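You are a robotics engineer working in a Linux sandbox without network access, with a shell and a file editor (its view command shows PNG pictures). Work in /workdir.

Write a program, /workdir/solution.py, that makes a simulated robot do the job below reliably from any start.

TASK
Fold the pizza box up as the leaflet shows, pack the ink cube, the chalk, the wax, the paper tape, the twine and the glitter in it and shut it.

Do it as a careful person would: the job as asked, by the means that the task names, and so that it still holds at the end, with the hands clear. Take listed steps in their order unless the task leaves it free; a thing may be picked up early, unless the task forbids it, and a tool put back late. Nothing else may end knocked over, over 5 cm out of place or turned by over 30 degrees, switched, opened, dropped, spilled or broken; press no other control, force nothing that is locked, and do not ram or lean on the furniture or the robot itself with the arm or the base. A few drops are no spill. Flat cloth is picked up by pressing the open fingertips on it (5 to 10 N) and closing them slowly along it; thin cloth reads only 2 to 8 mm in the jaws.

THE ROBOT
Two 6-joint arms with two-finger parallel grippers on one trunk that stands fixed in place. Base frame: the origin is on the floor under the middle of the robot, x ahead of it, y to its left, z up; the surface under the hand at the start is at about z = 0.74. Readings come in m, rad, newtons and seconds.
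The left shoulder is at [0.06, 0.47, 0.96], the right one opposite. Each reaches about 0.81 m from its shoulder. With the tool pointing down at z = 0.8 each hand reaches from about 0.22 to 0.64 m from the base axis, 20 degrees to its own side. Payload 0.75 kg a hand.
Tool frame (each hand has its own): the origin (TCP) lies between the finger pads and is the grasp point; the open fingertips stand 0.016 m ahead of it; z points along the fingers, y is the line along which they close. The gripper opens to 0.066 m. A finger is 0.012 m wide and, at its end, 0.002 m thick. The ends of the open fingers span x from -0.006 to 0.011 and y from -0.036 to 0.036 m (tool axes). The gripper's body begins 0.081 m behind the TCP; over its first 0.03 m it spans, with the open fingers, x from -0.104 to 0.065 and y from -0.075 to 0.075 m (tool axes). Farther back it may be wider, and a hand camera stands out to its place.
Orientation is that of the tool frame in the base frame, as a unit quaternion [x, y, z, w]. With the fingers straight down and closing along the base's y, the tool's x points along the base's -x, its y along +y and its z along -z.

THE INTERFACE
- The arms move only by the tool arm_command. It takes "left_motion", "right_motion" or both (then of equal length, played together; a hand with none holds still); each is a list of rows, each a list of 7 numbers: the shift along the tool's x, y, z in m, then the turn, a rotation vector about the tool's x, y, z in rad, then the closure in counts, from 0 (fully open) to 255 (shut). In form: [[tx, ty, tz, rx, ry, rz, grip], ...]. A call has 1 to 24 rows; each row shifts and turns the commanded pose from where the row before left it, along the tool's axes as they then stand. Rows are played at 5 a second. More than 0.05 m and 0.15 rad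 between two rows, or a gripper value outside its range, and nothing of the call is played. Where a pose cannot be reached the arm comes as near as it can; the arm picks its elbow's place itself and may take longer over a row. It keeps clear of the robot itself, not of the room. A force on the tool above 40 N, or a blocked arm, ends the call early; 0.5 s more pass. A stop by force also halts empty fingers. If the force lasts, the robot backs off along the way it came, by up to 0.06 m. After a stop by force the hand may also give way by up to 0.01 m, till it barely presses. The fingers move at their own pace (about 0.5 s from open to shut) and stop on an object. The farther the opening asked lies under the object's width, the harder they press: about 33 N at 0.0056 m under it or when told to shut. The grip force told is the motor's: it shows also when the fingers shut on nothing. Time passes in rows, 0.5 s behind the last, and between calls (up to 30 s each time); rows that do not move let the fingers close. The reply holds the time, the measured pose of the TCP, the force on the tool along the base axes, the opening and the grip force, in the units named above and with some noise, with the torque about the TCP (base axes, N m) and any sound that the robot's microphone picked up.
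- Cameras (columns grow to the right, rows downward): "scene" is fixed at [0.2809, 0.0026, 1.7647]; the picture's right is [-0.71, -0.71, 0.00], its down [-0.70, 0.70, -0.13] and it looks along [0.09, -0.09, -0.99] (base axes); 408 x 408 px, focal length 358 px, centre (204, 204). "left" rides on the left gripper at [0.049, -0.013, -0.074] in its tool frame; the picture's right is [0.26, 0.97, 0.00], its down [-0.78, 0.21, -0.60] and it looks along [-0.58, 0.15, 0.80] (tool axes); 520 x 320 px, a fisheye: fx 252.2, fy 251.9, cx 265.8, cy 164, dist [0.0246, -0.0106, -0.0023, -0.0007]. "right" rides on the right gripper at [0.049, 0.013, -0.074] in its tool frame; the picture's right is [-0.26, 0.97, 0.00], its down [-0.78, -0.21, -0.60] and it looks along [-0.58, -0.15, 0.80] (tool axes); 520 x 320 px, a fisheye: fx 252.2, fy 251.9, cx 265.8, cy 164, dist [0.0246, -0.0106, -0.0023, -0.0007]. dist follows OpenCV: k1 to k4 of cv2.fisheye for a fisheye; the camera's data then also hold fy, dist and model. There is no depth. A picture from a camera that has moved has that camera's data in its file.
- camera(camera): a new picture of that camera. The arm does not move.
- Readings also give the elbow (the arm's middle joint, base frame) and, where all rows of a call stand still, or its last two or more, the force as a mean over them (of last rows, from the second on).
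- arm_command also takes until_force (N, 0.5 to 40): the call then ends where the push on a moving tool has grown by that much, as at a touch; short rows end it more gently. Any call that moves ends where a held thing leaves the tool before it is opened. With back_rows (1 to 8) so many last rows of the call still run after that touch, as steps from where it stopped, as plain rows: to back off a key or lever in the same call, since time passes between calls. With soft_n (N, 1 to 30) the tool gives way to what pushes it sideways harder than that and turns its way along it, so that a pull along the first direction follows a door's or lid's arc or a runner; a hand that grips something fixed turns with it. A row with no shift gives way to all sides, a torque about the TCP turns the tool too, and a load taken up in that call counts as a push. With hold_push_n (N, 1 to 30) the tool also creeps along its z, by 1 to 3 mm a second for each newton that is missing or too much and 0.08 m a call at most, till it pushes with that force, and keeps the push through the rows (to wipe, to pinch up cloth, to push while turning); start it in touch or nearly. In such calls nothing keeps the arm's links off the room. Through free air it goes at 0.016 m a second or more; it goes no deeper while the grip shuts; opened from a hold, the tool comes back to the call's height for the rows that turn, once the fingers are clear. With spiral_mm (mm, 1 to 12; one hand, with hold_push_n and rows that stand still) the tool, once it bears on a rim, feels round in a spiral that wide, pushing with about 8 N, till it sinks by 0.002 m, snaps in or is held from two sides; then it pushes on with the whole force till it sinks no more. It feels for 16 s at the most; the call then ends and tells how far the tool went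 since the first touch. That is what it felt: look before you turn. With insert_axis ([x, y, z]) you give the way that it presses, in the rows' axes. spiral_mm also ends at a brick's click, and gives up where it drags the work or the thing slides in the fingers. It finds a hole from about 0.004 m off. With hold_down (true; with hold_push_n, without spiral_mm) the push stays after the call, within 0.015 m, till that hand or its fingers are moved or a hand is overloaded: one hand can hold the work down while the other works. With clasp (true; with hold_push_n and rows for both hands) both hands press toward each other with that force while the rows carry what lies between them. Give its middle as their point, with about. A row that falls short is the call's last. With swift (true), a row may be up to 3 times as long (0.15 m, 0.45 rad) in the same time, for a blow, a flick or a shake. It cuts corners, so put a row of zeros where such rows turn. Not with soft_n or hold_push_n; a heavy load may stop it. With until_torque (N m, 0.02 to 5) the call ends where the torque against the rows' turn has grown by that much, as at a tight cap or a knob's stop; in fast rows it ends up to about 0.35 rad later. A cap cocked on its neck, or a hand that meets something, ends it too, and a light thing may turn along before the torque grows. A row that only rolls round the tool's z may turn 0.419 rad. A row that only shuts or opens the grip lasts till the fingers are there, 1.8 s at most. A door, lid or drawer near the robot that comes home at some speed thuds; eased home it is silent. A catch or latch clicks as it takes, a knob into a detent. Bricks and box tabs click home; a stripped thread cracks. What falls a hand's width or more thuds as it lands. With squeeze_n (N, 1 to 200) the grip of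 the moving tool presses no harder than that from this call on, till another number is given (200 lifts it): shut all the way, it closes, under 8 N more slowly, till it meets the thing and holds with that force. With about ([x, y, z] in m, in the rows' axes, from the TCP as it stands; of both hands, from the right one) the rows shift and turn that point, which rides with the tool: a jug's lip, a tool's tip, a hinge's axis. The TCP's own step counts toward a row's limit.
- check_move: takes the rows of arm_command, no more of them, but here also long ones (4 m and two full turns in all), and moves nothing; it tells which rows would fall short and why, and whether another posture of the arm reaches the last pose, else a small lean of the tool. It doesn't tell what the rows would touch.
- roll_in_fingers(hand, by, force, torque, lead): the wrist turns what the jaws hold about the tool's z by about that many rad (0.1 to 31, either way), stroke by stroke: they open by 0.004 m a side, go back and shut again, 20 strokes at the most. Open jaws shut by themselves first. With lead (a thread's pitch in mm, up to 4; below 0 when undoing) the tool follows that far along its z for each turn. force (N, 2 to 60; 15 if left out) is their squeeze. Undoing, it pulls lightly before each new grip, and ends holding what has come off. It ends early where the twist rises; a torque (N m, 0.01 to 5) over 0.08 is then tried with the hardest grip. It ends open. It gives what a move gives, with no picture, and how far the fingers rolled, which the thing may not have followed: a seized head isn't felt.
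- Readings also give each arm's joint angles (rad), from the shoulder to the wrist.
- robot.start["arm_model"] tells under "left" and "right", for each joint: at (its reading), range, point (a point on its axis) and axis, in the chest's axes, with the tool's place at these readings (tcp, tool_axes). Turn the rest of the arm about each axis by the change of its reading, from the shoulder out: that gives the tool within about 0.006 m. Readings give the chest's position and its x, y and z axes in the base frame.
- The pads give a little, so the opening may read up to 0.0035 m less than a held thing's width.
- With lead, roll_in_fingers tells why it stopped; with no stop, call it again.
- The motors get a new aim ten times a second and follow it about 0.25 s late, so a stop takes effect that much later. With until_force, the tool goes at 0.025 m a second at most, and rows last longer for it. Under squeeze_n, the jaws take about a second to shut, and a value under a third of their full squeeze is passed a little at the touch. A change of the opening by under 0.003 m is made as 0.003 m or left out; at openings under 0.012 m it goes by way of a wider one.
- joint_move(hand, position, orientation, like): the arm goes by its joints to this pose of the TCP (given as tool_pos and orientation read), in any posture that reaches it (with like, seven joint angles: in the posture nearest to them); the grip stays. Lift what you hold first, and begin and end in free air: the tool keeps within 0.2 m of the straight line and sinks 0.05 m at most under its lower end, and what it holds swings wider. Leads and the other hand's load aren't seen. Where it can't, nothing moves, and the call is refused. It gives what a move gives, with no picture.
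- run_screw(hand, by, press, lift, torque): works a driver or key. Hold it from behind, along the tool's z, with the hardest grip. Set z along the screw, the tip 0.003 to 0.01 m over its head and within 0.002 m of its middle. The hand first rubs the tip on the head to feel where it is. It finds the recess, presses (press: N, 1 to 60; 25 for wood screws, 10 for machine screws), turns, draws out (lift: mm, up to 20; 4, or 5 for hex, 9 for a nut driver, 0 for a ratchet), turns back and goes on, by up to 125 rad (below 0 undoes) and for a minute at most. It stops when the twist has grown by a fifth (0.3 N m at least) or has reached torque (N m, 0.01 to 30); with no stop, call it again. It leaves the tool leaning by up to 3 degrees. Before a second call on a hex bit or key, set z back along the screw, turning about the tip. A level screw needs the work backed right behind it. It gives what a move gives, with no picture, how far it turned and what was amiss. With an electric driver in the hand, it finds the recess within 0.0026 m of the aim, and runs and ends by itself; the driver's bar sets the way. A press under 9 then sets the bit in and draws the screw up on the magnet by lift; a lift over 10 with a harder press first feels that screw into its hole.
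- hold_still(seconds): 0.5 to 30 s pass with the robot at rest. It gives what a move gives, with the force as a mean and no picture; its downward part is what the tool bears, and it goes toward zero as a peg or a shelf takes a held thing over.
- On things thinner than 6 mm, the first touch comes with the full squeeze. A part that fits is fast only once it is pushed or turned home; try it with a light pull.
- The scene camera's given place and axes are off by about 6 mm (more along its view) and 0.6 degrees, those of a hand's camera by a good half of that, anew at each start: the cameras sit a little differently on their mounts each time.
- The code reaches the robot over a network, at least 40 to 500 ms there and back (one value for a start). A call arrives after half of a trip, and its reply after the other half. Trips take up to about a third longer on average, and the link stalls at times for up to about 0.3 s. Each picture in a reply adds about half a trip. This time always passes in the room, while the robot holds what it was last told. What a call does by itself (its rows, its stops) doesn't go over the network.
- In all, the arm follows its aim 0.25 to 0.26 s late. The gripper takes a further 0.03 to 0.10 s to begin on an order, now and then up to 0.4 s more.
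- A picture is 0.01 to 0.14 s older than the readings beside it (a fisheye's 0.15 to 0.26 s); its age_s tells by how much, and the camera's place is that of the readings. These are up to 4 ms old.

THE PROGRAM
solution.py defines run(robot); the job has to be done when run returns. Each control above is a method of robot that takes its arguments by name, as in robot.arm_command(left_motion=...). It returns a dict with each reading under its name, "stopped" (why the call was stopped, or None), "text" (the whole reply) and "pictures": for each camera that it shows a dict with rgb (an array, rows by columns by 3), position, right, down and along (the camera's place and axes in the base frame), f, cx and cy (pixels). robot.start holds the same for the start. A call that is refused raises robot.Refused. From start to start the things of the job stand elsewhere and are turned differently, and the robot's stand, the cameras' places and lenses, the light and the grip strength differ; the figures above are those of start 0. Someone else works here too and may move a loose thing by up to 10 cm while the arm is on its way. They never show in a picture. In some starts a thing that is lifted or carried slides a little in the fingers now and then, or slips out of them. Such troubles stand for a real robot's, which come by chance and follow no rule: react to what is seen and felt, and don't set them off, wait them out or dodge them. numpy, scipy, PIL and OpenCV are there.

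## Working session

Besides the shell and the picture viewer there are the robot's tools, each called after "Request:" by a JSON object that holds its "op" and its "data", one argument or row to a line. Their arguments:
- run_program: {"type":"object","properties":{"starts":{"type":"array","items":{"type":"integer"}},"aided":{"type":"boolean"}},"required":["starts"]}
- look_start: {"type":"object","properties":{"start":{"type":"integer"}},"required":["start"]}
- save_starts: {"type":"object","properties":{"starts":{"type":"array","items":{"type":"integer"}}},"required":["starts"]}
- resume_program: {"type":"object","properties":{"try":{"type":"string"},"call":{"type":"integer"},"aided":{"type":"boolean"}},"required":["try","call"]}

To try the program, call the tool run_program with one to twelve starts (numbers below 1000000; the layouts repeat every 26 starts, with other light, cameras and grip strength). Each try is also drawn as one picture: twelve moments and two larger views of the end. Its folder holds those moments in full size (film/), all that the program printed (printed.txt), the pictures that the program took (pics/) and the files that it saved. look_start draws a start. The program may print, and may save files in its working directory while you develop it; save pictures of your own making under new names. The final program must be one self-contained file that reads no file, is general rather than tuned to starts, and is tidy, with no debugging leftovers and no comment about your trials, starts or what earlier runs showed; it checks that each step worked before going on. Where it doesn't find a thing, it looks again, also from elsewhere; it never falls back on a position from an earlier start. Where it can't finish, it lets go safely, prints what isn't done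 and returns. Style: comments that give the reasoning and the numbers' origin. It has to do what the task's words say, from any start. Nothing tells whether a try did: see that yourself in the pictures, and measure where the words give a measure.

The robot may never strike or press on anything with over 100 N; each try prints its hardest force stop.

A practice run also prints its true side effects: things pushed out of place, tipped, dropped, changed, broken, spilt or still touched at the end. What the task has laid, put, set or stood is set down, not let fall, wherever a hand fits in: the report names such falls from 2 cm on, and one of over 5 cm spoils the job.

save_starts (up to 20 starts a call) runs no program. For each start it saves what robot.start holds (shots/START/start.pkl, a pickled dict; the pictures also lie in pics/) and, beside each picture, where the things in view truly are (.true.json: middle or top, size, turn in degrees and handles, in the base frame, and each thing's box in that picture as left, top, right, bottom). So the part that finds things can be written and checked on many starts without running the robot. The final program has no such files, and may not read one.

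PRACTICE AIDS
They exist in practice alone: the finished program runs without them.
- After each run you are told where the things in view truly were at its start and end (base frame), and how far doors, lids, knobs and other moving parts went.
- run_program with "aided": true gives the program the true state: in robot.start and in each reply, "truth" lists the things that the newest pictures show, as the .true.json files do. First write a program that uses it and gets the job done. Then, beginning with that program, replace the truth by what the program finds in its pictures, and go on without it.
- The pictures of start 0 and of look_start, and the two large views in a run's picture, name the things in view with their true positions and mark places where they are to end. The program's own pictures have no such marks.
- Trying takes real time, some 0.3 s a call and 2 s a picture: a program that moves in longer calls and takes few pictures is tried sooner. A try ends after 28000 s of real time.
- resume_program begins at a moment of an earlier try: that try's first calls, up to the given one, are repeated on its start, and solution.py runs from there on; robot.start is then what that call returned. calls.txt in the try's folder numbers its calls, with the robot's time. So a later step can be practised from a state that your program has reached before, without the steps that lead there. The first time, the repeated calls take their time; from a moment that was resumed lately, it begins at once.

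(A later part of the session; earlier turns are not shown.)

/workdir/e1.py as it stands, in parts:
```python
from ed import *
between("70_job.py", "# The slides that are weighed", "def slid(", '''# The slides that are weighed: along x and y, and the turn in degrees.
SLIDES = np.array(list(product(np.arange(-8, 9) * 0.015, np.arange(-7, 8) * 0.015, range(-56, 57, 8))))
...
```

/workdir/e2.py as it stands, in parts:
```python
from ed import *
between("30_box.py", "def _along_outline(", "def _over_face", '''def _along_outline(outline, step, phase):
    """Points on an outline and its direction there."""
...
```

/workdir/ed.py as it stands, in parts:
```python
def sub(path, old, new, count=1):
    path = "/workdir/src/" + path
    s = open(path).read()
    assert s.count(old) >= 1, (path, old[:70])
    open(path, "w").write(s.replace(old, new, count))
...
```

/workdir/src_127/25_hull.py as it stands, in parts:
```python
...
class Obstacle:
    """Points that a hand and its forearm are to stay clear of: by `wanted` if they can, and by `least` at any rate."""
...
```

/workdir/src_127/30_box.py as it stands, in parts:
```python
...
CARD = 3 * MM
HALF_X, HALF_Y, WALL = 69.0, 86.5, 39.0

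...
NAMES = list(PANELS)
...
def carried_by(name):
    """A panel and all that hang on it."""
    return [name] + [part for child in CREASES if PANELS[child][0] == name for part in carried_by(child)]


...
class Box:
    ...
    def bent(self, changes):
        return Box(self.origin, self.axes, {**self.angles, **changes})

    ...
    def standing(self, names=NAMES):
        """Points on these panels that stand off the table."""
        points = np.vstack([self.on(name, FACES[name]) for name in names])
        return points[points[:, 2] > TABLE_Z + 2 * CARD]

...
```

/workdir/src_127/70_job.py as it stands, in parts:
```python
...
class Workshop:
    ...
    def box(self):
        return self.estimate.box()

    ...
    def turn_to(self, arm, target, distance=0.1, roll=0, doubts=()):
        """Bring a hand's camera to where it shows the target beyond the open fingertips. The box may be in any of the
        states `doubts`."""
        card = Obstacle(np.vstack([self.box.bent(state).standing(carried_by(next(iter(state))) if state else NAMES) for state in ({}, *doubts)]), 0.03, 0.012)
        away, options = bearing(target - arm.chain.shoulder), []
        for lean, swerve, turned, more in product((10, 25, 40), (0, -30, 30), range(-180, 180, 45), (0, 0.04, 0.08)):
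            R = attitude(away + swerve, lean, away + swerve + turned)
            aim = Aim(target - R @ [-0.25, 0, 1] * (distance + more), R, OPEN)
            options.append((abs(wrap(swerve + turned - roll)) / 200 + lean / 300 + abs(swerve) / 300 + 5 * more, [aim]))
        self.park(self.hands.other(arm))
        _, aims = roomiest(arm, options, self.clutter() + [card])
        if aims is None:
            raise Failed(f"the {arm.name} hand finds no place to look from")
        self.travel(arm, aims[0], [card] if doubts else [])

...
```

```bash
cd /workdir; grep -l HALF_X *.py src/* | head; python3 - <<'P'
from ed import *
sub('30_box.py','HALF_X, HALF_Y, WALL = 69.0, 86.5, 39.0','HALF_Y, WALL = 86.5, 39.0')
sub('70_job.py','''        card = Obstacle(np.vstack([self.box.bent(state).standing(carried_by(next(iter(state))) if state else NAMES) for state in ({}, *doubts)]), 0.03, 0.012)
''','''        doubtful = [self.box.bent(state).standing(carried_by(next(iter(state)))) for state in doubts]
        card = Obstacle(np.vstack([self.box.standing(), *doubtful]), 0.03, 0.012)
''')
P
grep -n "def standing" -A8 src/30_box.py; grep -n "def some" -A5 src/*.py; grep -n "def states" -A5 src/*.py; ./final.sh; export OMP_NUM_THREADS=1 OPENBLAS_NUM_THREADS=1; timeout 300 python3 fake.py 3 2>&1 | tail -5 | cut -c1-400
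```

```text
solution.py
solution_116.py
solution_118.py
solution_123.py
solution_127.py
src/30_box.py
153:    def standing(self, names=NAMES):
154-        """Points on these panels that stand off the table."""
155-        points = np.vstack([self.on(name, FACES[name]) for name in names])
156-        return points[points[:, 2] > TABLE_Z + 2 * CARD]
157-
158-    def at(self, x, y, z):
159-        """A point given in mm in the box frame, z counted from the table."""
160-        return self.origin + self.axes @ np.array([x * MM, y * MM, z * MM - CARD / 2])
161-
src/45_estimate.py:167:def some(choices, count):
src/45_estimate.py-168-    """No more than so many of the choices, evenly picked."""
src/45_estimate.py-169-    return [choices[i] for i in np.unique(np.linspace(0, len(choices) - 1, count).astype(int))] if choices else []
src/45_estimate.py-170-
src/45_estimate.py-171-
src/45_estimate.py-172-def states(ranges):
src/45_estimate.py:172:def states(ranges):
src/45_estimate.py-173-    """All combinations of the angles that some creases may have."""
src/45_estimate.py-174-    return [dict(zip(ranges, angles)) for angles in product(*ranges.values())]
  2819  19377 153363 solution.py
  File "<string>", line 2808, in do
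  File "<string>", line 2794, in carry_out
  File "<string>", line 2699, in pack
  File "<string>", line 2660, in hover
TypeError: Fake.sight() got an unexpected keyword argument 'any_shape'
```

```bash
cd /workdir; sed -i 's/def sight(\(.*\)):/def sight(\1, **k):/' fake.py; grep -n "def sight" fake.py; export OMP_NUM_THREADS=1 OPENBLAS_NUM_THREADS=1; timeout 300 python3 fake.py 3 2>&1 | tail -5 | cut -c1-500; cp solution.py solution_127.py; rm -rf src_127; cp -r src src_127; md5sum solution.py
```

```text
36:    def sight(s,v,c,thing,near,r, **k):
    s.size=e.grasp.width-0.009; super().pick(thing,e); s.size=0.008
                                ~~~~~~~~~~~~^^^^^^^^^
  File "<string>", line 2678, in pick
  File "<string>", line 911, in find_thing
AttributeError: 'NoneType' object has no attribute 'rgb'
87bf02dc5b9e16c4e6746ff6d684c0f5  solution.py
```

Request:
{"op": "run_program", "data": {
  "starts": [106,107,108,109,110,111,112,113,114,115,116,117],
  "aided": false
}}

```text
start 106: the program ran to its end; ended at 1539 s after 660 calls; force stops 0; side effects: none; picture: runs/127_start106/film.png
truly, at the start (base frame, m): pizza box middle [0.355, 0.036, 0.741], turned -97.0 degrees; ink cube middle [0.403, 0.263, 0.757], turned -72.0 degrees; pizza box inside top [0.356, 0.036, 0.743], turned -97.0 degrees; chalk middle [0.473, 0.292, 0.757], turned -67.0 degrees; wax middle [0.542, 0.321, 0.757], turned -62.0 degrees; paper tape middle [0.369, -0.174, 0.757], turned -164.0 degrees; twine middle [0.396, -0.244, 0.757], turned -159.0 degrees; glitter middle [0.424, -0.314, 0.757], turned -154.0 degrees; pizza box left side middle [0.368, 0.141, 0.741], turned to 0.0 degrees (shut 90.0, open 0.0); pizza box right side middle [0.341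, -0.069, 0.741], turned to 0.0 degrees (shut 90.0, open 0.0); first narrow board middle [0.473, 0.292, 0.744], turned -67.0 degrees; pizza box left back ear middle [0.455, 0.13, 0.741], turned to 0.0 degrees (shut 90.0, open 0.0); pizza box right back ear middle [0.429, -0.08, 0.741], turned to 0.0 degrees (shut 90.0, open 0.0); pizza box right front ear middle [0.252, -0.058, 0.741], turned to 0.0 degrees (shut 90.0, open 0.0); pizza box left front ear middle [0.278, 0.152, 0.741], turned to 0.0 degrees (shut 90.0, open 0.0); second narrow board middle [0.396, -0.244, 0.744], turned -159.0 degrees
truly, at the end (base frame, m): pizza box middle [0.315, 0.009, 0.741], turned -93.0 degrees; ink cube middle [0.296, 0.059, 0.752], turned -92.0 degrees; pizza box inside top [0.317, 0.009, 0.743], turned -93.0 degrees; wax middle [0.292, 0.008, 0.752], turned -94.0 degrees; paper tape middle [0.289, -0.04, 0.752], turned 162.0 degrees; twine middle [0.347, -0.041, 0.752], turned -161.0 degrees; glitter middle [0.348, 0.006, 0.752], turned -156.0 degrees; first narrow board middle [0.473, 0.292, 0.744], turned -67.0 degrees; second narrow board middle [0.396, -0.244, 0.744], turned -159.0 degrees
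truly, parts that move: pizza box left side turns from 90 (shut) to 0 (open) degrees: 0 at the start, 0 to 147.4 on the way, 89.5 at the end; pizza box right side turns from 90 (shut) to 0 (open) degrees: 0 at the start, 0 to 145.2 on the way, 89.7 at the end; pizza box left back ear turns from 90 (shut) to 0 (open) degrees: 0 at the start, -31.2 to 151.8 on the way, 89.3 at the end; pizza box right back ear turns from 90 (shut) to 0 (open) degrees: 0 at the start, -25.6 to 151.2 on the way, 89.3 at the end; pizza box right front ear turns from 90 (shut) to 0 (open) degrees: 0 at the start, -25.6 to 150.8 on the way, 89.5 at the end; pizza box left front ear turns from 90 (shut) to 0 (open) degrees: 0 at the start, -31.3 to 150.7 on the way, 89.5 at the end; pizza box front wall turns from 90 (shut) to 0 (open) degrees: -0 at the start, -0.2 to 91.3 on the way, 89.2 at the end; pizza box back wall turns from 90 (shut) to 0 (open) degrees: -0 at the start, -0.3 to 90.6 on the way, 86.9 at the end
raise the front wall: not as it should be yet
fold the right wing up: not as it should be yet
The box is folded, packed and shut.

start 107: the program ran to its end; ended at 1385 s after 592 calls; force stops 0; side effects: none; picture: runs/127_start107/film.png
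truly, at the start (base frame, m): pizza box middle [0.345, -0.082, 0.741], turned -96.0 degrees; ink cube middle [0.398, 0.275, 0.757], turned -148.0 degrees; pizza box inside top [0.347, -0.082, 0.743], turned -96.0 degrees; chalk middle [0.444, 0.215, 0.757], turned -143.0 degrees; wax middle [0.49, 0.155, 0.757], turned -138.0 degrees; paper tape middle [0.49, -0.285, 0.757], turned 105.0 degrees; twine middle [0.42, -0.311, 0.757], turned 110.0 degrees; glitter middle [0.349, -0.337, 0.757], turned 115.0 degrees; pizza box left side middle [0.356, 0.024, 0.741], turned to 0.0 degrees (shut 90.0, open 0.0); pizza box right side middle [0.334, -0.187, 0.741], turned to 0.0 degrees (shut 90.0, open 0.0); pizza box left front ear middle [0.266, 0.033, 0.741], turned to 0.0 degrees (shut 90.0, open 0.0); pizza box right back ear middle [0.422, -0.196, 0.741], turned to 0.0 degrees (shut 90.0, open 0.0); pizza box left back ear middle [0.443, 0.015, 0.741], turned to 0.0 degrees (shut 90.0, open 0.0); second narrow board middle [0.42, -0.311, 0.744], turned 110.0 degrees; pizza box right front ear middle [0.245, -0.178, 0.741], turned to 0.0 degrees (shut 90.0, open 0.0); first narrow board middle [0.444, 0.215, 0.744], turned -143.0 degrees
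truly, at the end (base frame, m): pizza box middle [0.311, 0.001, 0.741], turned -97.0 degrees; ink cube middle [0.295, 0.055, 0.752], turned -97.0 degrees; pizza box inside top [0.312, 0.001, 0.743], turned -97.0 degrees; wax middle [0.287, 0.004, 0.752], turned -97.0 degrees; paper tape middle [0.287, -0.043, 0.752], turned 67.0 degrees; glitter middle [0.338, -0.05, 0.752], turned 108.0 degrees; second narrow board middle [0.419, -0.311, 0.744], turned 110.0 degrees; first narrow board middle [0.444, 0.215, 0.744], turned -143.0 degrees
truly, parts that move: pizza box left side turns from 90 (shut) to 0 (open) degrees: 0 at the start, 0 to 147.8 on the way, 90.3 at the end; pizza box right side turns from 90 (shut) to 0 (open) degrees: 0 at the start, 0 to 145.2 on the way, 89.3 at the end; pizza box left front ear turns from 90 (shut) to 0 (open) degrees: 0 at the start, -33.2 to 151.4 on the way, 89.5 at the end; pizza box right back ear turns from 90 (shut) to 0 (open) degrees: 0 at the start, -25.5 to 151.4 on the way, 84.6 at the end; pizza box left back ear turns from 90 (shut) to 0 (open) degrees: 0 at the start, -33.1 to 151.4 on the way, 89.3 at the end; pizza box right front ear turns from 90 (shut) to 0 (open) degrees: 0 at the start, -25.5 to 150.3 on the way, 89.5 at the end; pizza box back wall turns from 90 (shut) to 0 (open) degrees: -0 at the start, -0.3 to 90.6 on the way, 86.9 at the end; pizza box right lid wing turns from 90 (shut) to 0 (open) degrees: 0 at the start, 0 to 165.1 on the way, 89.6 at the end
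The box is folded, packed and shut.

start 108: the program ran to its end; ended at 1435 s after 628 calls; force stops 0; side effects: none; picture: runs/127_start108/film.png
truly, at the start (base frame, m): pizza box middle [0.375, 0.039, 0.741], turned -100.0 degrees; ink cube middle [0.542, 0.255, 0.757], turned 54.0 degrees; pizza box inside top [0.377, 0.038, 0.743], turned -100.0 degrees; chalk middle [0.477, 0.293, 0.757], turned 59.0 degrees; wax middle [0.413, 0.331, 0.757], turned 64.0 degrees; paper tape middle [0.396, -0.166, 0.757], turned -111.0 degrees; twine middle [0.468, -0.187, 0.757], turned -106.0 degrees; glitter middle [0.54, -0.207, 0.757], turned -101.0 degrees; first narrow board middle [0.477, 0.293, 0.744], turned 59.0 degrees; pizza box left side middle [0.393, 0.143, 0.741], turned to 0.0 degrees (shut 90.0, open 0.0); pizza box left front ear middle [0.305, 0.158, 0.741], turned to 0.0 degrees (shut 90.0, open 0.0); pizza box right side middle [0.357, -0.066, 0.741], turned to 0.0 degrees (shut 90.0, open 0.0); pizza box left back ear middle [0.48, 0.128, 0.741], turned to 0.0 degrees (shut 90.0, open 0.0); pizza box right front ear middle [0.269, -0.05, 0.741], turned to 0.0 degrees (shut 90.0, open 0.0); pizza box right back ear middle [0.444, -0.08, 0.741], turned to 0.0 degrees (shut 90.0, open 0.0); second narrow board middle [0.468, -0.187, 0.744], turned -106.0 degrees
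truly, at the end (base frame, m): pizza box middle [0.324, -0.001, 0.741], turned -86.0 degrees; pizza box inside top [0.325, -0.001, 0.743], turned -86.0 degrees; first narrow board middle [0.478, 0.291, 0.744], turned 59.0 degrees; second narrow board middle [0.468, -0.187, 0.744], turned -106.0 degrees
truly, parts that move: pizza box left side turns from 90 (shut) to 0 (open) degrees: 0 at the start, 0 to 151.1 on the way, 89.8 at the end; pizza box left front ear turns from 90 (shut) to 0 (open) degrees: 0 at the start, -46.2 to 150.2 on the way, 89.5 at the end; pizza box right side turns from 90 (shut) to 0 (open) degrees: 0 at the start, 0 to 151.9 on the way, 89.8 at the end; pizza box left back ear turns from 90 (shut) to 0 (open) degrees: 0 at the start, -46.1 to 149.9 on the way, 89.3 at the end; pizza box right front ear turns from 90 (shut) to 0 (open) degrees: 0 at the start, -49.5 to 151.1 on the way, 89.5 at the end; pizza box right back ear turns from 90 (shut) to 0 (open) degrees: 0 at the start, -49.5 to 149.6 on the way, 89.3 at the end; pizza box front wall turns from 90 (shut) to 0 (open) degrees: -0 at the start, -0 to 90.9 on the way, 89.2 at the end; pizza box wall top turns from 90 (shut) to 0 (open) degrees: -0 at the start, -0 to 98.4 on the way, 91.9 at the end
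fold the left wing up: its edge slipped off the finger
The box is folded, packed and shut.

start 109: the program ran to its end; ended at 1343 s after 592 calls; force stops 0; side effects: none; picture: runs/127_start109/film.png
truly, at the start (base frame, m): pizza box middle [0.363, -0.042, 0.741], turned -59.0 degrees; ink cube middle [0.357, 0.234, 0.757], turned -58.0 degrees; pizza box inside top [0.364, -0.041, 0.743], turned -59.0 degrees; chalk middle [0.417, 0.28, 0.757], turned -53.0 degrees; wax middle [0.476, 0.325, 0.757], turned -48.0 degrees; paper tape middle [0.494, -0.257, 0.757], turned 99.0 degrees; twine middle [0.421, -0.275, 0.757], turned 104.0 degrees; glitter middle [0.349, -0.293, 0.757], turned 109.0 degrees; pizza box left back ear middle [0.383, 0.094, 0.741], turned to 0.0 degrees (shut 90.0, open 0.0); pizza box left side middle [0.308, 0.049, 0.741], turned to 0.0 degrees (shut 90.0, open 0.0); pizza box left lid wing middle [0.462, 0.131, 0.741], turned to 0.0 degrees (shut 90.0, open 0.0); pizza box left front ear middle [0.231, 0.001, 0.741], turned to 0.0 degrees (shut 90.0, open 0.0); pizza box back wall middle [0.439, 0.004, 0.741], turned to -0.0 degrees (shut 90.0, open 0.0); pizza box front wall middle [0.287, -0.088, 0.741], turned to -0.0 degrees (shut 90.0, open 0.0); pizza box right front ear middle [0.341, -0.179, 0.741], turned to 0.0 degrees (shut 90.0, open 0.0); pizza box wall top middle [0.268, -0.1, 0.741], turned to -0.0 degrees (shut 90.0, open 0.0)
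truly, at the end (base frame, m): pizza box middle [0.334, -0.018, 0.741], turned -95.0 degrees; ink cube middle [0.317, 0.033, 0.752], turned -96.0 degrees; pizza box inside top [0.335, -0.018, 0.743], turned -95.0 degrees; wax middle [0.313, -0.018, 0.752], turned -5.0 degrees; paper tape middle [0.307, -0.067, 0.752], turned 124.0 degrees; twine middle [0.364, -0.069, 0.752], turned 114.0 degrees; glitter middle [0.367, -0.019, 0.752], turned 104.0 degrees; first narrow board middle [0.417, 0.28, 0.744], turned -53.0 degrees; second narrow board middle [0.421, -0.275, 0.744], turned 104.0 degrees; yellow gift box middle [0.57, 0.768, 0.774], turned -81.0 degrees
truly, parts that move: pizza box left back ear turns from 90 (shut) to 0 (open) degrees: 0 at the start, -27.9 to 151.9 on the way, 89.3 at the end; pizza box left side turns from 90 (shut) to 0 (open) degrees: 0 at the start, 0 to 146.2 on the way, 90 at the end; pizza box left lid wing turns from 90 (shut) to 0 (open) degrees: 0 at the start, 0 to 168.4 on the way, 91.2 at the end; pizza box left front ear turns from 90 (shut) to 0 (open) degrees: 0 at the start, -27.9 to 151.5 on the way, 89.5 at the end; pizza box back wall turns from 90 (shut) to 0 (open) degrees: -0 at the start, -0.4 to 90.6 on the way, 87 at the end; pizza box front wall turns from 90 (shut) to 0 (open) degrees: -0 at the start, -0.1 to 91.7 on the way, 89.3 at the end; pizza box right front ear turns from 90 (shut) to 0 (open) degrees: 0 at the start, -25.6 to 151.7 on the way, 89.5 at the end; pizza box wall top turns from 90 (shut) to 0 (open) degrees: -0 at the start, -0 to 84 on the way, 83.4 at the end
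The box is folded, packed and shut.

start 110: the program ran to its end; ended at 1427 s after 656 calls; force stops 0; side effects: none; picture: runs/127_start110/film.png
truly, at the start (base frame, m): pizza box middle [0.305, -0.106, 0.741], turned -68.0 degrees; ink cube middle [0.332, 0.176, 0.757], turned -70.0 degrees; pizza box inside top [0.307, -0.105, 0.743], turned -68.0 degrees; chalk middle [0.399, 0.207, 0.757], turned -65.0 degrees; wax middle [0.467, 0.239, 0.757], turned -60.0 degrees; paper tape middle [0.475, -0.417, 0.757], turned -29.0 degrees; twine middle [0.506, -0.349, 0.757], turned -24.0 degrees; glitter middle [0.536, -0.28, 0.757], turned -19.0 degrees; pizza box right side middle [0.345, -0.204, 0.741], turned to 0.0 degrees (shut 90.0, open 0.0); pizza box left back ear middle [0.346, 0.025, 0.741], turned to 0.0 degrees (shut 90.0, open 0.0); pizza box right back ear middle [0.427, -0.17, 0.741], turned to 0.0 degrees (shut 90.0, open 0.0); pizza box left lid wing middle [0.43, 0.05, 0.741], turned to 0.0 degrees (shut 90.0, open 0.0); pizza box left side middle [0.265, -0.008, 0.741], turned to 0.0 degrees (shut 90.0, open 0.0); pizza box right front ear middle [0.262, -0.238, 0.741], turned to 0.0 degrees (shut 90.0, open 0.0); pizza box back wall middle [0.387, -0.072, 0.741], turned to -0.0 degrees (shut 90.0, open 0.0); pizza box right lid wing middle [0.503, -0.129, 0.741], turned to 0.0 degrees (shut 90.0, open 0.0)
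truly, at the end (base frame, m): pizza box middle [0.327, -0.011, 0.741], turned -94.0 degrees; ink cube middle [0.311, 0.042, 0.752], turned -93.0 degrees; pizza box inside top [0.329, -0.012, 0.743], turned -94.0 degrees; wax middle [0.306, -0.011, 0.752], turned -94.0 degrees; paper tape middle [0.297, -0.059, 0.752], turned -34.0 degrees; twine middle [0.357, -0.066, 0.752], turned -28.0 degrees; glitter middle [0.362, -0.013, 0.752], turned -23.0 degrees; second narrow board middle [0.506, -0.349, 0.744], turned -24.0 degrees; first narrow board middle [0.399, 0.207, 0.744], turned -65.0 degrees
truly, parts that move: pizza box right side turns from 90 (shut) to 0 (open) degrees: 0 at the start, 0 to 148.4 on the way, 89.8 at the end; pizza box left back ear turns from 90 (shut) to 0 (open) degrees: 0 at the start, -33.2 to 151.2 on the way, 89.3 at the end; pizza box right back ear turns from 90 (shut) to 0 (open) degrees: 0 at the start, -35.7 to 150.7 on the way, 89.3 at the end; pizza box left lid wing turns from 90 (shut) to 0 (open) degrees: 0 at the start, 0 to 172 on the way, 90.5 at the end; pizza box left side turns from 90 (shut) to 0 (open) degrees: 0 at the start, 0 to 147.8 on the way, 90.2 at the end; pizza box right front ear turns from 90 (shut) to 0 (open) degrees: 0 at the start, -35.7 to 151.4 on the way, 89.5 at the end; pizza box back wall turns from 90 (shut) to 0 (open) degrees: -0 at the start, -0.3 to 90.6 on the way, 86.9 at the end; pizza box right lid wing turns from 90 (shut) to 0 (open) degrees: 0 at the start, 0 to 167.3 on the way, 93.9 at the end
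raise the front wall: not as it should be yet
raise the front wall: not as it should be yet
The box is folded, packed and shut.

start 111: the program ran to its end; ended at 1499 s after 652 calls; force stops 0; side effects: none; picture: runs/127_start111/film.png
truly, at the start (base frame, m): pizza box middle [0.312, -0.066, 0.741], turned -53.0 degrees; ink cube middle [0.336, 0.292, 0.757], turned 167.0 degrees; pizza box inside top [0.313, -0.065, 0.743], turned -53.0 degrees; chalk middle [0.326, 0.217, 0.757], turned 172.0 degrees; wax middle [0.316, 0.143, 0.757], turned 177.0 degrees; paper tape middle [0.32, -0.401, 0.757], turned -37.0 degrees; twine middle [0.36, -0.337, 0.757], turned -32.0 degrees; glitter middle [0.4, -0.274, 0.757], turned -27.0 degrees; pizza box left back ear middle [0.319, 0.072, 0.741], turned to 0.0 degrees (shut 90.0, open 0.0); pizza box left lid wing middle [0.394, 0.116, 0.741], turned to 0.0 degrees (shut 90.0, open 0.0); pizza box back wall middle [0.383, -0.012, 0.741], turned to -0.0 degrees (shut 90.0, open 0.0); pizza box lid middle [0.45, 0.038, 0.741], turned to 0.0 degrees (shut 90.0, open 0.0); pizza box left side middle [0.248, 0.019, 0.741], turned to 0.0 degrees (shut 90.0, open 0.0); second narrow board middle [0.36, -0.337, 0.744], turned -32.0 degrees; pizza box right front ear middle [0.304, -0.204, 0.741], turned to 0.0 degrees (shut 90.0, open 0.0); first narrow board middle [0.326, 0.217, 0.744], turned 172.0 degrees
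truly, at the end (base frame, m): pizza box middle [0.33, -0.013, 0.741], turned -94.0 degrees; ink cube middle [0.312, 0.037, 0.752], turned 176.0 degrees; pizza box inside top [0.332, -0.013, 0.743], turned -94.0 degrees; chalk middle [0.367, 0.032, 0.752], turned 176.0 degrees; wax middle [0.308, -0.014, 0.752], turned 174.0 degrees; paper tape middle [0.303, -0.061, 0.752], turned -26.0 degrees; twine middle [0.361, -0.064, 0.752], turned -36.0 degrees; glitter middle [0.366, -0.013, 0.752], turned -1.0 degrees; second narrow board middle [0.36, -0.337, 0.744], turned -32.0 degrees; first narrow board middle [0.326, 0.217, 0.744], turned 172.0 degrees; yellow gift box middle [0.57, 0.718, 0.774], turned -81.0 degrees
truly, parts that move: pizza box left back ear turns from 90 (shut) to 0 (open) degrees: 0 at the start, -24.5 to 151.8 on the way, 89.3 at the end; pizza box left lid wing turns from 90 (shut) to 0 (open) degrees: 0 at the start, 0 to 172 on the way, 96.5 at the end; pizza box back wall turns from 90 (shut) to 0 (open) degrees: -0 at the start, -0.5 to 90.6 on the way, 87 at the end; pizza box lid turns from 90 (shut) to 0 (open) degrees: 0 at the start, -0.1 to 96.1 on the way, 96 at the end; pizza box left side turns from 90 (shut) to 0 (open) degrees: 0 at the start, 0 to 144.8 on the way, 90.2 at the end; pizza box right front ear turns from 90 (shut) to 0 (open) degrees: 0 at the start, -26.6 to 150.2 on the way, 89.5 at the end; pizza box right side turns from 90 (shut) to 0 (open) degrees: 0 at the start, 0 to 145.6 on the way, 88.9 at the end; pizza box front wall turns from 90 (shut) to 0 (open) degrees: -0 at the start, -0 to 91.5 on the way, 89.2 at the end
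fold the left wing up: its edge slipped off the finger
fold the left wing up: not as it should be yet
The box is folded, packed and shut.

start 112: the program ran to its end; ended at 2042 s after 724 calls; force stops 0; side effects: none; picture: runs/127_start112/film.png
truly, at the start (base frame, m): pizza box middle [0.327, 0.049, 0.741], turned -99.0 degrees; ink cube middle [0.526, 0.234, 0.757], turned 52.0 degrees; pizza box inside top [0.328, 0.048, 0.743], turned -99.0 degrees; chalk middle [0.464, 0.275, 0.757], turned 57.0 degrees; wax middle [0.401, 0.316, 0.757], turned 62.0 degrees; paper tape middle [0.52, -0.164, 0.757], turned 129.0 degrees; twine middle [0.466, -0.216, 0.757], turned 134.0 degrees; glitter middle [0.412, -0.268, 0.757], turned 139.0 degrees; pizza box left side middle [0.342, 0.154, 0.741], turned to 0.0 degrees (shut 90.0, open 0.0); pizza box left front ear middle [0.253, 0.167, 0.741], turned to 0.0 degrees (shut 90.0, open 0.0); pizza box right side middle [0.311, -0.056, 0.741], turned to 0.0 degrees (shut 90.0, open 0.0); pizza box right back ear middle [0.398, -0.069, 0.741], turned to 0.0 degrees (shut 90.0, open 0.0); pizza box left back ear middle [0.429, 0.14, 0.741], turned to 0.0 degrees (shut 90.0, open 0.0); pizza box front wall middle [0.239, 0.062, 0.741], turned to -0.0 degrees (shut 90.0, open 0.0); pizza box right front ear middle [0.222, -0.043, 0.741], turned to 0.0 degrees (shut 90.0, open 0.0); pizza box wall top middle [0.216, 0.065, 0.741], turned to -0.0 degrees (shut 90.0, open 0.0)
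truly, at the end (base frame, m): pizza box middle [0.324, 0.01, 0.741], turned -91.0 degrees; pizza box inside top [0.326, 0.01, 0.743], turned -91.0 degrees; first narrow board middle [0.463, 0.276, 0.744], turned 57.0 degrees; second narrow board middle [0.466, -0.216, 0.744], turned 134.0 degrees
truly, parts that move: pizza box left side turns from 90 (shut) to 0 (open) degrees: 0 at the start, 0 to 152.8 on the way, 89.7 at the end; pizza box left front ear turns from 90 (shut) to 0 (open) degrees: 0 at the start, -52.4 to 152.1 on the way, 89.5 at the end; pizza box right side turns from 90 (shut) to 0 (open) degrees: 0 at the start, 0 to 147.2 on the way, 89.7 at the end; pizza box right back ear turns from 90 (shut) to 0 (open) degrees: 0 at the start, -30.6 to 151.6 on the way, 89.3 at the end; pizza box left back ear turns from 90 (shut) to 0 (open) degrees: 0 at the start, -52.3 to 151.8 on the way, 86.8 at the end; pizza box front wall turns from 90 (shut) to 0 (open) degrees: -0 at the start, -0.1 to 90.9 on the way, 89.3 at the end; pizza box right front ear turns from 90 (shut) to 0 (open) degrees: 0 at the start, -30.6 to 151.7 on the way, 89.5 at the end; pizza box wall top turns from 90 (shut) to 0 (open) degrees: -0 at the start, -0 to 84.3 on the way, 83.1 at the end
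roll the front wall over and lock it: the fingers missed the wall
pack the wax: stopped in row 10 (left hand): the held thing left the tool
The box is folded, packed and shut.

start 113: the program ran to its end; ended at 1391 s after 582 calls; force stops 0; side effects: none; picture: runs/127_start113/film.png
truly, at the start (base frame, m): pizza box middle [0.313, 0.031, 0.741], turned -120.0 degrees; ink cube middle [0.334, 0.274, 0.757], turned -105.0 degrees; pizza box inside top [0.315, 0.03, 0.743], turned -120.0 degrees; chalk middle [0.408, 0.261, 0.757], turned -100.0 degrees; wax middle [0.481, 0.248, 0.757], turned -95.0 degrees; paper tape middle [0.536, -0.322, 0.757], turned 49.0 degrees; twine middle [0.475, -0.278, 0.757], turned 54.0 degrees; glitter middle [0.414, -0.234, 0.757], turned 59.0 degrees; pizza box right lid wing middle [0.418, -0.139, 0.741], turned to 0.0 degrees (shut 90.0, open 0.0); pizza box right back ear middle [0.338, -0.104, 0.741], turned to 0.0 degrees (shut 90.0, open 0.0); second narrow board middle [0.475, -0.278, 0.744], turned 54.0 degrees; pizza box lid middle [0.463, -0.054, 0.741], turned to 0.0 degrees (shut 90.0, open 0.0); pizza box right side middle [0.261, -0.061, 0.741], turned to 0.0 degrees (shut 90.0, open 0.0); pizza box back wall middle [0.391, -0.013, 0.741], turned to -0.0 degrees (shut 90.0, open 0.0); first narrow board middle [0.408, 0.261, 0.744], turned -100.0 degrees; pizza box lid flap middle [0.532, -0.093, 0.741], turned to 0.0 degrees (shut 90.0, open 0.0)
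truly, at the end (base frame, m): pizza box middle [0.311, -0.013, 0.741], turned -94.0 degrees; ink cube middle [0.298, 0.04, 0.752], turned -95.0 degrees; pizza box inside top [0.313, -0.014, 0.743], turned -94.0 degrees; wax middle [0.292, -0.013, 0.752], turned -95.0 degrees; paper tape middle [0.285, -0.059, 0.752], turned 40.0 degrees; twine middle [0.341, -0.064, 0.752], turned 68.0 degrees; glitter middle [0.344, -0.016, 0.752], turned 57.0 degrees; first narrow board middle [0.407, 0.261, 0.744], turned -100.0 degrees; second narrow board middle [0.474, -0.278, 0.744], turned 54.0 degrees; yellow gift box middle [0.57, 0.768, 0.774], turned -81.0 degrees
truly, parts that move: pizza box right lid wing turns from 90 (shut) to 0 (open) degrees: 0 at the start, 0 to 169.1 on the way, 95.3 at the end; pizza box right back ear turns from 90 (shut) to 0 (open) degrees: 0 at the start, -32.6 to 151.9 on the way, 86.3 at the end; pizza box lid turns from 90 (shut) to 0 (open) degrees: 0 at the start, -0.3 to 96 on the way, 96 at the end; pizza box right side turns from 90 (shut) to 0 (open) degrees: 0 at the start, 0 to 147.7 on the way, 89.1 at the end; pizza box back wall turns from 90 (shut) to 0 (open) degrees: -0 at the start, -0.3 to 90.6 on the way, 86.9 at the end; pizza box lid flap turns from 90 (shut) to 0 (open) degrees: 0 at the start, 0 to 116 on the way, 83.4 at the end; pizza box left front ear turns from 90 (shut) to 0 (open) degrees: 0 at the start, -32.5 to 150.5 on the way, 89.5 at the end; pizza box left side turns from 90 (shut) to 0 (open) degrees: 0 at the start, 0 to 147.7 on the way, 89.7 at the end
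The box is folded, packed and shut.

start 114: the program ran to its end; ended at 1657 s after 603 calls; force stops 0; side effects: none; picture: runs/127_start114/film.png
truly, at the start (base frame, m): pizza box middle [0.35, 0.01, 0.741], turned -67.0 degrees; ink cube middle [0.568, 0.267, 0.757], turned 89.0 degrees; pizza box inside top [0.351, 0.011, 0.743], turned -67.0 degrees; chalk middle [0.493, 0.261, 0.757], turned 94.0 degrees; wax middle [0.418, 0.255, 0.757], turned 99.0 degrees; paper tape middle [0.307, -0.247, 0.757], turned -98.0 degrees; twine middle [0.381, -0.25, 0.757], turned -93.0 degrees; glitter middle [0.456, -0.254, 0.757], turned -88.0 degrees; pizza box left back ear middle [0.39, 0.141, 0.741], turned to 0.0 degrees (shut 90.0, open 0.0); pizza box left side middle [0.309, 0.108, 0.741], turned to 0.0 degrees (shut 90.0, open 0.0); pizza box left lid wing middle [0.474, 0.166, 0.741], turned to 0.0 degrees (shut 90.0, open 0.0); pizza box back wall middle [0.432, 0.044, 0.741], turned to -0.0 degrees (shut 90.0, open 0.0); pizza box right front ear middle [0.307, -0.122, 0.741], turned to 0.0 degrees (shut 90.0, open 0.0); first narrow board middle [0.493, 0.261, 0.744], turned 94.0 degrees; pizza box lid middle [0.509, 0.076, 0.741], turned to 0.0 degrees (shut 90.0, open 0.0); pizza box right side middle [0.391, -0.088, 0.741], turned to 0.0 degrees (shut 90.0, open 0.0)
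truly, at the end (base frame, m): pizza box middle [0.338, 0.011, 0.741], turned -87.0 degrees; pizza box inside top [0.339, 0.011, 0.743], turned -87.0 degrees; second narrow board middle [0.381, -0.25, 0.744], turned -93.0 degrees; first narrow board middle [0.493, 0.261, 0.744], turned 94.0 degrees; yellow gift box middle [0.57, 0.768, 0.774], turned -81.0 degrees
truly, parts that move: pizza box left back ear turns from 90 (shut) to 0 (open) degrees: 0 at the start, -46.2 to 151.3 on the way, 89.3 at the end; pizza box left side turns from 90 (shut) to 0 (open) degrees: 0 at the start, 0 to 151 on the way, 89.7 at the end; pizza box left lid wing turns from 90 (shut) to 0 (open) degrees: 0 at the start, 0 to 172 on the way, 97.3 at the end; pizza box back wall turns from 90 (shut) to 0 (open) degrees: -0 at the start, -0.3 to 90.5 on the way, 87 at the end; pizza box right front ear turns from 90 (shut) to 0 (open) degrees: 0 at the start, -40.9 to 150 on the way, 89.5 at the end; pizza box lid turns from 90 (shut) to 0 (open) degrees: 0 at the start, -0.1 to 96.1 on the way, 96 at the end; pizza box right side turns from 90 (shut) to 0 (open) degrees: 0 at the start, 0 to 149.7 on the way, 91.2 at the end; pizza box front wall turns from 90 (shut) to 0 (open) degrees: -0 at the start, -0.1 to 90.9 on the way, 89.2 at the end
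The box is folded, packed and shut.

start 115: the program ran to its end; ended at 1515 s after 622 calls; force stops 0; side effects: none; picture: runs/127_start115/film.png
truly, at the start (base frame, m): pizza box middle [0.342, 0.032, 0.742], turned -98.0 degrees; ink cube middle [0.548, 0.268, 0.757], turned 53.0 degrees; pizza box inside top [0.344, 0.032, 0.743], turned -98.0 degrees; chalk middle [0.484, 0.307, 0.757], turned 58.0 degrees; wax middle [0.42, 0.347, 0.757], turned 63.0 degrees; paper tape middle [0.398, -0.159, 0.758], turned -162.0 degrees; twine middle [0.428, -0.228, 0.758], turned -157.0 degrees; glitter middle [0.457, -0.297, 0.758], turned -152.0 degrees; first narrow board middle [0.484, 0.307, 0.744], turned 58.0 degrees; pizza box left side middle [0.357, 0.138, 0.742], turned to 0.0 degrees (shut 90.0, open 0.0); pizza box left back ear middle [0.444, 0.125, 0.741], turned to 0.0 degrees (shut 90.0, open 0.0); pizza box left front ear middle [0.267, 0.15, 0.742], turned to -0.0 degrees (shut 90.0, open 0.0); pizza box right side middle [0.327, -0.073, 0.742], turned to -0.0 degrees (shut 90.0, open 0.0); pizza box left lid wing middle [0.528, 0.104, 0.742], turned to 0.0 degrees (shut 90.0, open 0.0); pizza box right back ear middle [0.415, -0.084, 0.741], turned to -0.0 degrees (shut 90.0, open 0.0); pizza box right front ear middle [0.238, -0.06, 0.742], turned to 0.0 degrees (shut 90.0, open 0.0)
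truly, at the end (base frame, m): pizza box middle [0.32, 0.002, 0.741], turned -85.0 degrees; pizza box inside top [0.322, 0.002, 0.743], turned -85.0 degrees; first narrow board middle [0.484, 0.307, 0.744], turned 58.0 degrees; second narrow board middle [0.428, -0.228, 0.744], turned -157.0 degrees
truly, parts that move: pizza box left side turns from 90 (shut) to 0 (open) degrees: 0 at the start, 0 to 146.7 on the way, 88.9 at the end; pizza box left back ear turns from 90 (shut) to 0 (open) degrees: 0 at the start, -28.1 to 151.2 on the way, 85.5 at the end; pizza box left front ear turns from 90 (shut) to 0 (open) degrees: -0 at the start, -28.2 to 150.6 on the way, 89.5 at the end; pizza box right side turns from 90 (shut) to 0 (open) degrees: -0 at the start, -0 to 147.4 on the way, 89.7 at the end; pizza box left lid wing turns from 90 (shut) to 0 (open) degrees: 0 at the start, 0 to 168 on the way, 90.2 at the end; pizza box right back ear turns from 90 (shut) to 0 (open) degrees: -0 at the start, -31.5 to 151.3 on the way, 89.3 at the end; pizza box right front ear turns from 90 (shut) to 0 (open) degrees: 0 at the start, -31.5 to 151 on the way, 89.5 at the end; pizza box back wall turns from 90 (shut) to 0 (open) degrees: 0 at the start, -0.4 to 90.6 on the way, 86.9 at the end
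fold the left wing up: its edge slipped off the finger
The box is folded, packed and shut.

start 116: the program ran to its end; ended at 1647 s after 638 calls; force stops 0; side effects: none; picture: runs/127_start116/film.png
truly, at the start (base frame, m): pizza box middle [0.36, 0.059, 0.741], turned -97.0 degrees; ink cube middle [0.402, 0.259, 0.757], turned 39.0 degrees; pizza box inside top [0.362, 0.059, 0.743], turned -97.0 degrees; chalk middle [0.351, 0.313, 0.757], turned 44.0 degrees; wax middle [0.299, 0.367, 0.757], turned 49.0 degrees; paper tape middle [0.5, -0.153, 0.757], turned -177.0 degrees; twine middle [0.51, -0.227, 0.757], turned -172.0 degrees; glitter middle [0.52, -0.301, 0.757], turned -167.0 degrees; first narrow board middle [0.351, 0.313, 0.744], turned 44.0 degrees; pizza box right side middle [0.348, -0.047, 0.741], turned to 0.0 degrees (shut 90.0, open 0.0); pizza box left back ear middle [0.46, 0.153, 0.741], turned to 0.0 degrees (shut 90.0, open 0.0); pizza box left side middle [0.373, 0.164, 0.741], turned to 0.0 degrees (shut 90.0, open 0.0); pizza box right back ear middle [0.435, -0.057, 0.741], turned to 0.0 degrees (shut 90.0, open 0.0); pizza box right front ear middle [0.258, -0.036, 0.741], turned to 0.0 degrees (shut 90.0, open 0.0); pizza box left front ear middle [0.284, 0.175, 0.741], turned to 0.0 degrees (shut 90.0, open 0.0); pizza box left lid wing middle [0.545, 0.134, 0.741], turned to 0.0 degrees (shut 90.0, open 0.0)
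truly, at the end (base frame, m): pizza box middle [0.308, -0.005, 0.741], turned -91.0 degrees; ink cube middle [0.288, 0.045, 0.752], turned -1.0 degrees; pizza box inside top [0.31, -0.005, 0.743], turned -91.0 degrees; wax middle [0.287, -0.002, 0.752], turned 88.0 degrees; paper tape middle [0.347, -0.057, 0.752], turned 92.0 degrees; twine middle [0.285, -0.055, 0.752], turned -159.0 degrees; glitter middle [0.343, -0.006, 0.752], turned -168.0 degrees; first narrow board middle [0.35, 0.313, 0.744], turned 44.0 degrees; second narrow board middle [0.51, -0.227, 0.744], turned -172.0 degrees
truly, parts that move: pizza box right side turns from 90 (shut) to 0 (open) degrees: 0 at the start, 0 to 149.8 on the way, 89.7 at the end; pizza box left back ear turns from 90 (shut) to 0 (open) degrees: 0 at the start, -30.9 to 151.2 on the way, 89.3 at the end; pizza box left side turns from 90 (shut) to 0 (open) degrees: 0 at the start, 0 to 147.3 on the way, 90.2 at the end; pizza box right back ear turns from 90 (shut) to 0 (open) degrees: 0 at the start, -41.9 to 150.8 on the way, 85 at the end; pizza box right front ear turns from 90 (shut) to 0 (open) degrees: 0 at the start, -41.9 to 150.6 on the way, 89.5 at the end; pizza box left front ear turns from 90 (shut) to 0 (open) degrees: 0 at the start, -30.9 to 150.1 on the way, 89.5 at the end; pizza box left lid wing turns from 90 (shut) to 0 (open) degrees: 0 at the start, 0 to 165.8 on the way, 89.7 at the end; pizza box front wall turns from 90 (shut) to 0 (open) degrees: -0 at the start, -0.1 to 91.2 on the way, 89.2 at the end
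roll the front wall over and lock it: the hands have no room for it
roll the front wall over and lock it: the hands have no room for it
roll the front wall over and lock it: the hands have no room for it
roll the front wall over and lock it: the hands have no room for it
roll the front wall over and lock it: the hands have no room for it
The box is folded, packed and shut.

start 117: the program ran to its end; ended at 1324 s after 586 calls; force stops 0; side effects: none; picture: runs/127_start117/film.png
truly, at the start (base frame, m): pizza box middle [0.37, 0.01, 0.742], turned -56.0 degrees; ink cube middle [0.54, 0.382, 0.758], turned 137.0 degrees; pizza box inside top [0.371, 0.011, 0.743], turned -56.0 degrees; chalk middle [0.494, 0.323, 0.757], turned 142.0 degrees; wax middle [0.448, 0.264, 0.757], turned 147.0 degrees; paper tape middle [0.433, -0.171, 0.758], turned 171.0 degrees; twine middle [0.427, -0.246, 0.758], turned 176.0 degrees; glitter middle [0.421, -0.321, 0.758], turned -179.0 degrees; pizza box right front ear middle [0.356, -0.129, 0.741], turned to 0.0 degrees (shut 90.0, open 0.0); pizza box front wall middle [0.297, -0.041, 0.741], turned to 0.0 degrees (shut 90.0, open 0.0); pizza box wall top middle [0.278, -0.053, 0.741], turned to 0.0 degrees (shut 90.0, open 0.0); pizza box inner wall middle [0.259, -0.066, 0.741], turned to 0.0 degrees (shut 90.0, open 0.0); pizza box right side middle [0.43, -0.078, 0.741], turned to -0.0 degrees (shut 90.0, open 0.0); second narrow board middle [0.427, -0.246, 0.744], turned 176.0 degrees; pizza box left front ear middle [0.236, 0.046, 0.742], turned to 0.0 degrees (shut 90.0, open 0.0); pizza box left side middle [0.31, 0.097, 0.742], turned to 0.0 degrees (shut 90.0, open 0.0)
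truly, at the end (base frame, m): pizza box middle [0.331, 0.002, 0.741], turned -88.0 degrees; pizza box inside top [0.333, 0.002, 0.743], turned -88.0 degrees; first narrow board middle [0.506, 0.319, 0.744], turned 148.0 degrees; second narrow board middle [0.427, -0.247, 0.744], turned 176.0 degrees
truly, parts that move: pizza box right front ear turns from 90 (shut) to 0 (open) degrees: 0 at the start, -23.7 to 151.5 on the way, 89.5 at the end; pizza box front wall turns from 90 (shut) to 0 (open) degrees: 0 at the start, 0 to 91.4 on the way, 89.2 at the end; pizza box wall top turns from 90 (shut) to 0 (open) degrees: 0 at the start, 0 to 96.6 on the way, 91.4 at the end; pizza box inner wall turns from 90 (shut) to 0 (open) degrees: 0 at the start, 0 to 118.7 on the way, 87.6 at the end; pizza box right side turns from 90 (shut) to 0 (open) degrees: -0 at the start, -0 to 144.5 on the way, 89.2 at the end; pizza box left front ear turns from 90 (shut) to 0 (open) degrees: 0 at the start, -36 to 150 on the way, 89.5 at the end; pizza box left side turns from 90 (shut) to 0 (open) degrees: 0 at the start, 0 to 148.5 on the way, 89.7 at the end; pizza box right back ear turns from 90 (shut) to 0 (open) degrees: 0 at the start, -23.7 to 151.2 on the way, 89.5 at the end
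The box is folded, packed and shut.
```

```bash
cd /workdir; ls runs/127_start106 runs/127_start106/film; ls runs/127_start106/pics | tail -24; tail -60 runs/127_start106/calls.txt | grep -n camera
```

```text
runs/127_start106:
calls.txt
film
film.png
pics
printed.txt
solution.py

runs/127_start106/film:
00_0s.png
01_82s.png
02_136s.png
03_265s.png
04_379s.png
05_600s.png
06_681s.png
07_870s.png
08_982s.png
09_1185s.png
10_1365s.png
11_1539s.png
650_right.json
650_right.png
652_right.json
652_right.png
657_right.json
657_right.png
663_right.json
663_right.png
664_right.json
664_right.png
668_left.json
668_left.png
669_left.json
669_left.png
671_left.json
671_left.png
676_scene.json
676_scene.png
677_right.json
677_right.png
683_right.json
683_right.png
703_right.json
703_right.png
1:601 1408.3 s camera
4:604 1418.4 s camera
6:606 1421.3 s camera
11:611 1434.6 s camera
16:616 1443.1 s camera
17:617 1443.6 s camera
21:621 1456.9 s camera
22:622 1457.4 s camera
24:624 1466.4 s camera
29:629 1475.4 s camera
30:630 1475.8 s camera
36:636 1488.8 s camera
56:656 1528.3 s camera
```

View /workdir/runs/127_start116/film.png

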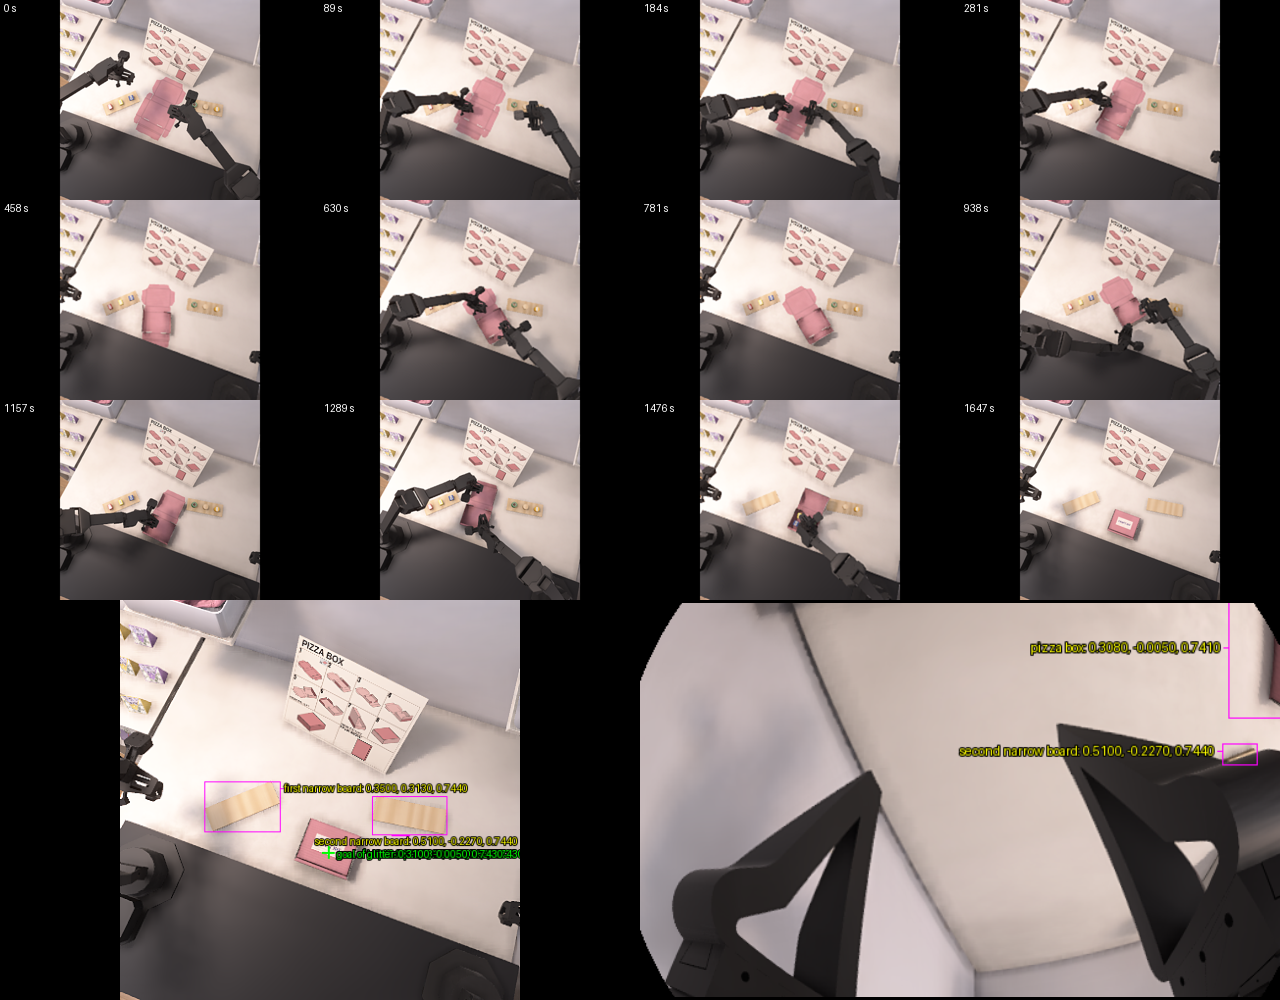

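```bash
cd /workdir; cat > sheet.py <<'P'
import glob,cv2,numpy as np,sys
run=sys.argv[1]
A,B=[],[]
for d in sorted(glob.glob(f'runs/{run}_start*')):
    p=sorted(glob.glob(d+'/pics/*.png'),key=lambda f:int(f.split('/')[-1].split('_')[0]))
    k=max(i for i,f in enumerate(p) if 'scene' in f)
    for L,f in ((A,p[k-2]),(B,p[-1])):
        im=cv2.imread(f); im=cv2.resize(im,(520,320)); cv2.putText(im,d.split('start')[1],(5,22),0,0.8,(0,255,255),2); L.append(im)
for n,L in (('a',A),('b',B)):
    L+= [np.zeros_like(L[0])]*(-len(L)%3)
    cv2.imwrite(f'v/sheet_{run}{n}.png',np.vstack([np.hstack(L[i:i+3]) for i in range(0,len(L),3)]))
P
python3 sheet.py 127
```

```text
(no output)
```

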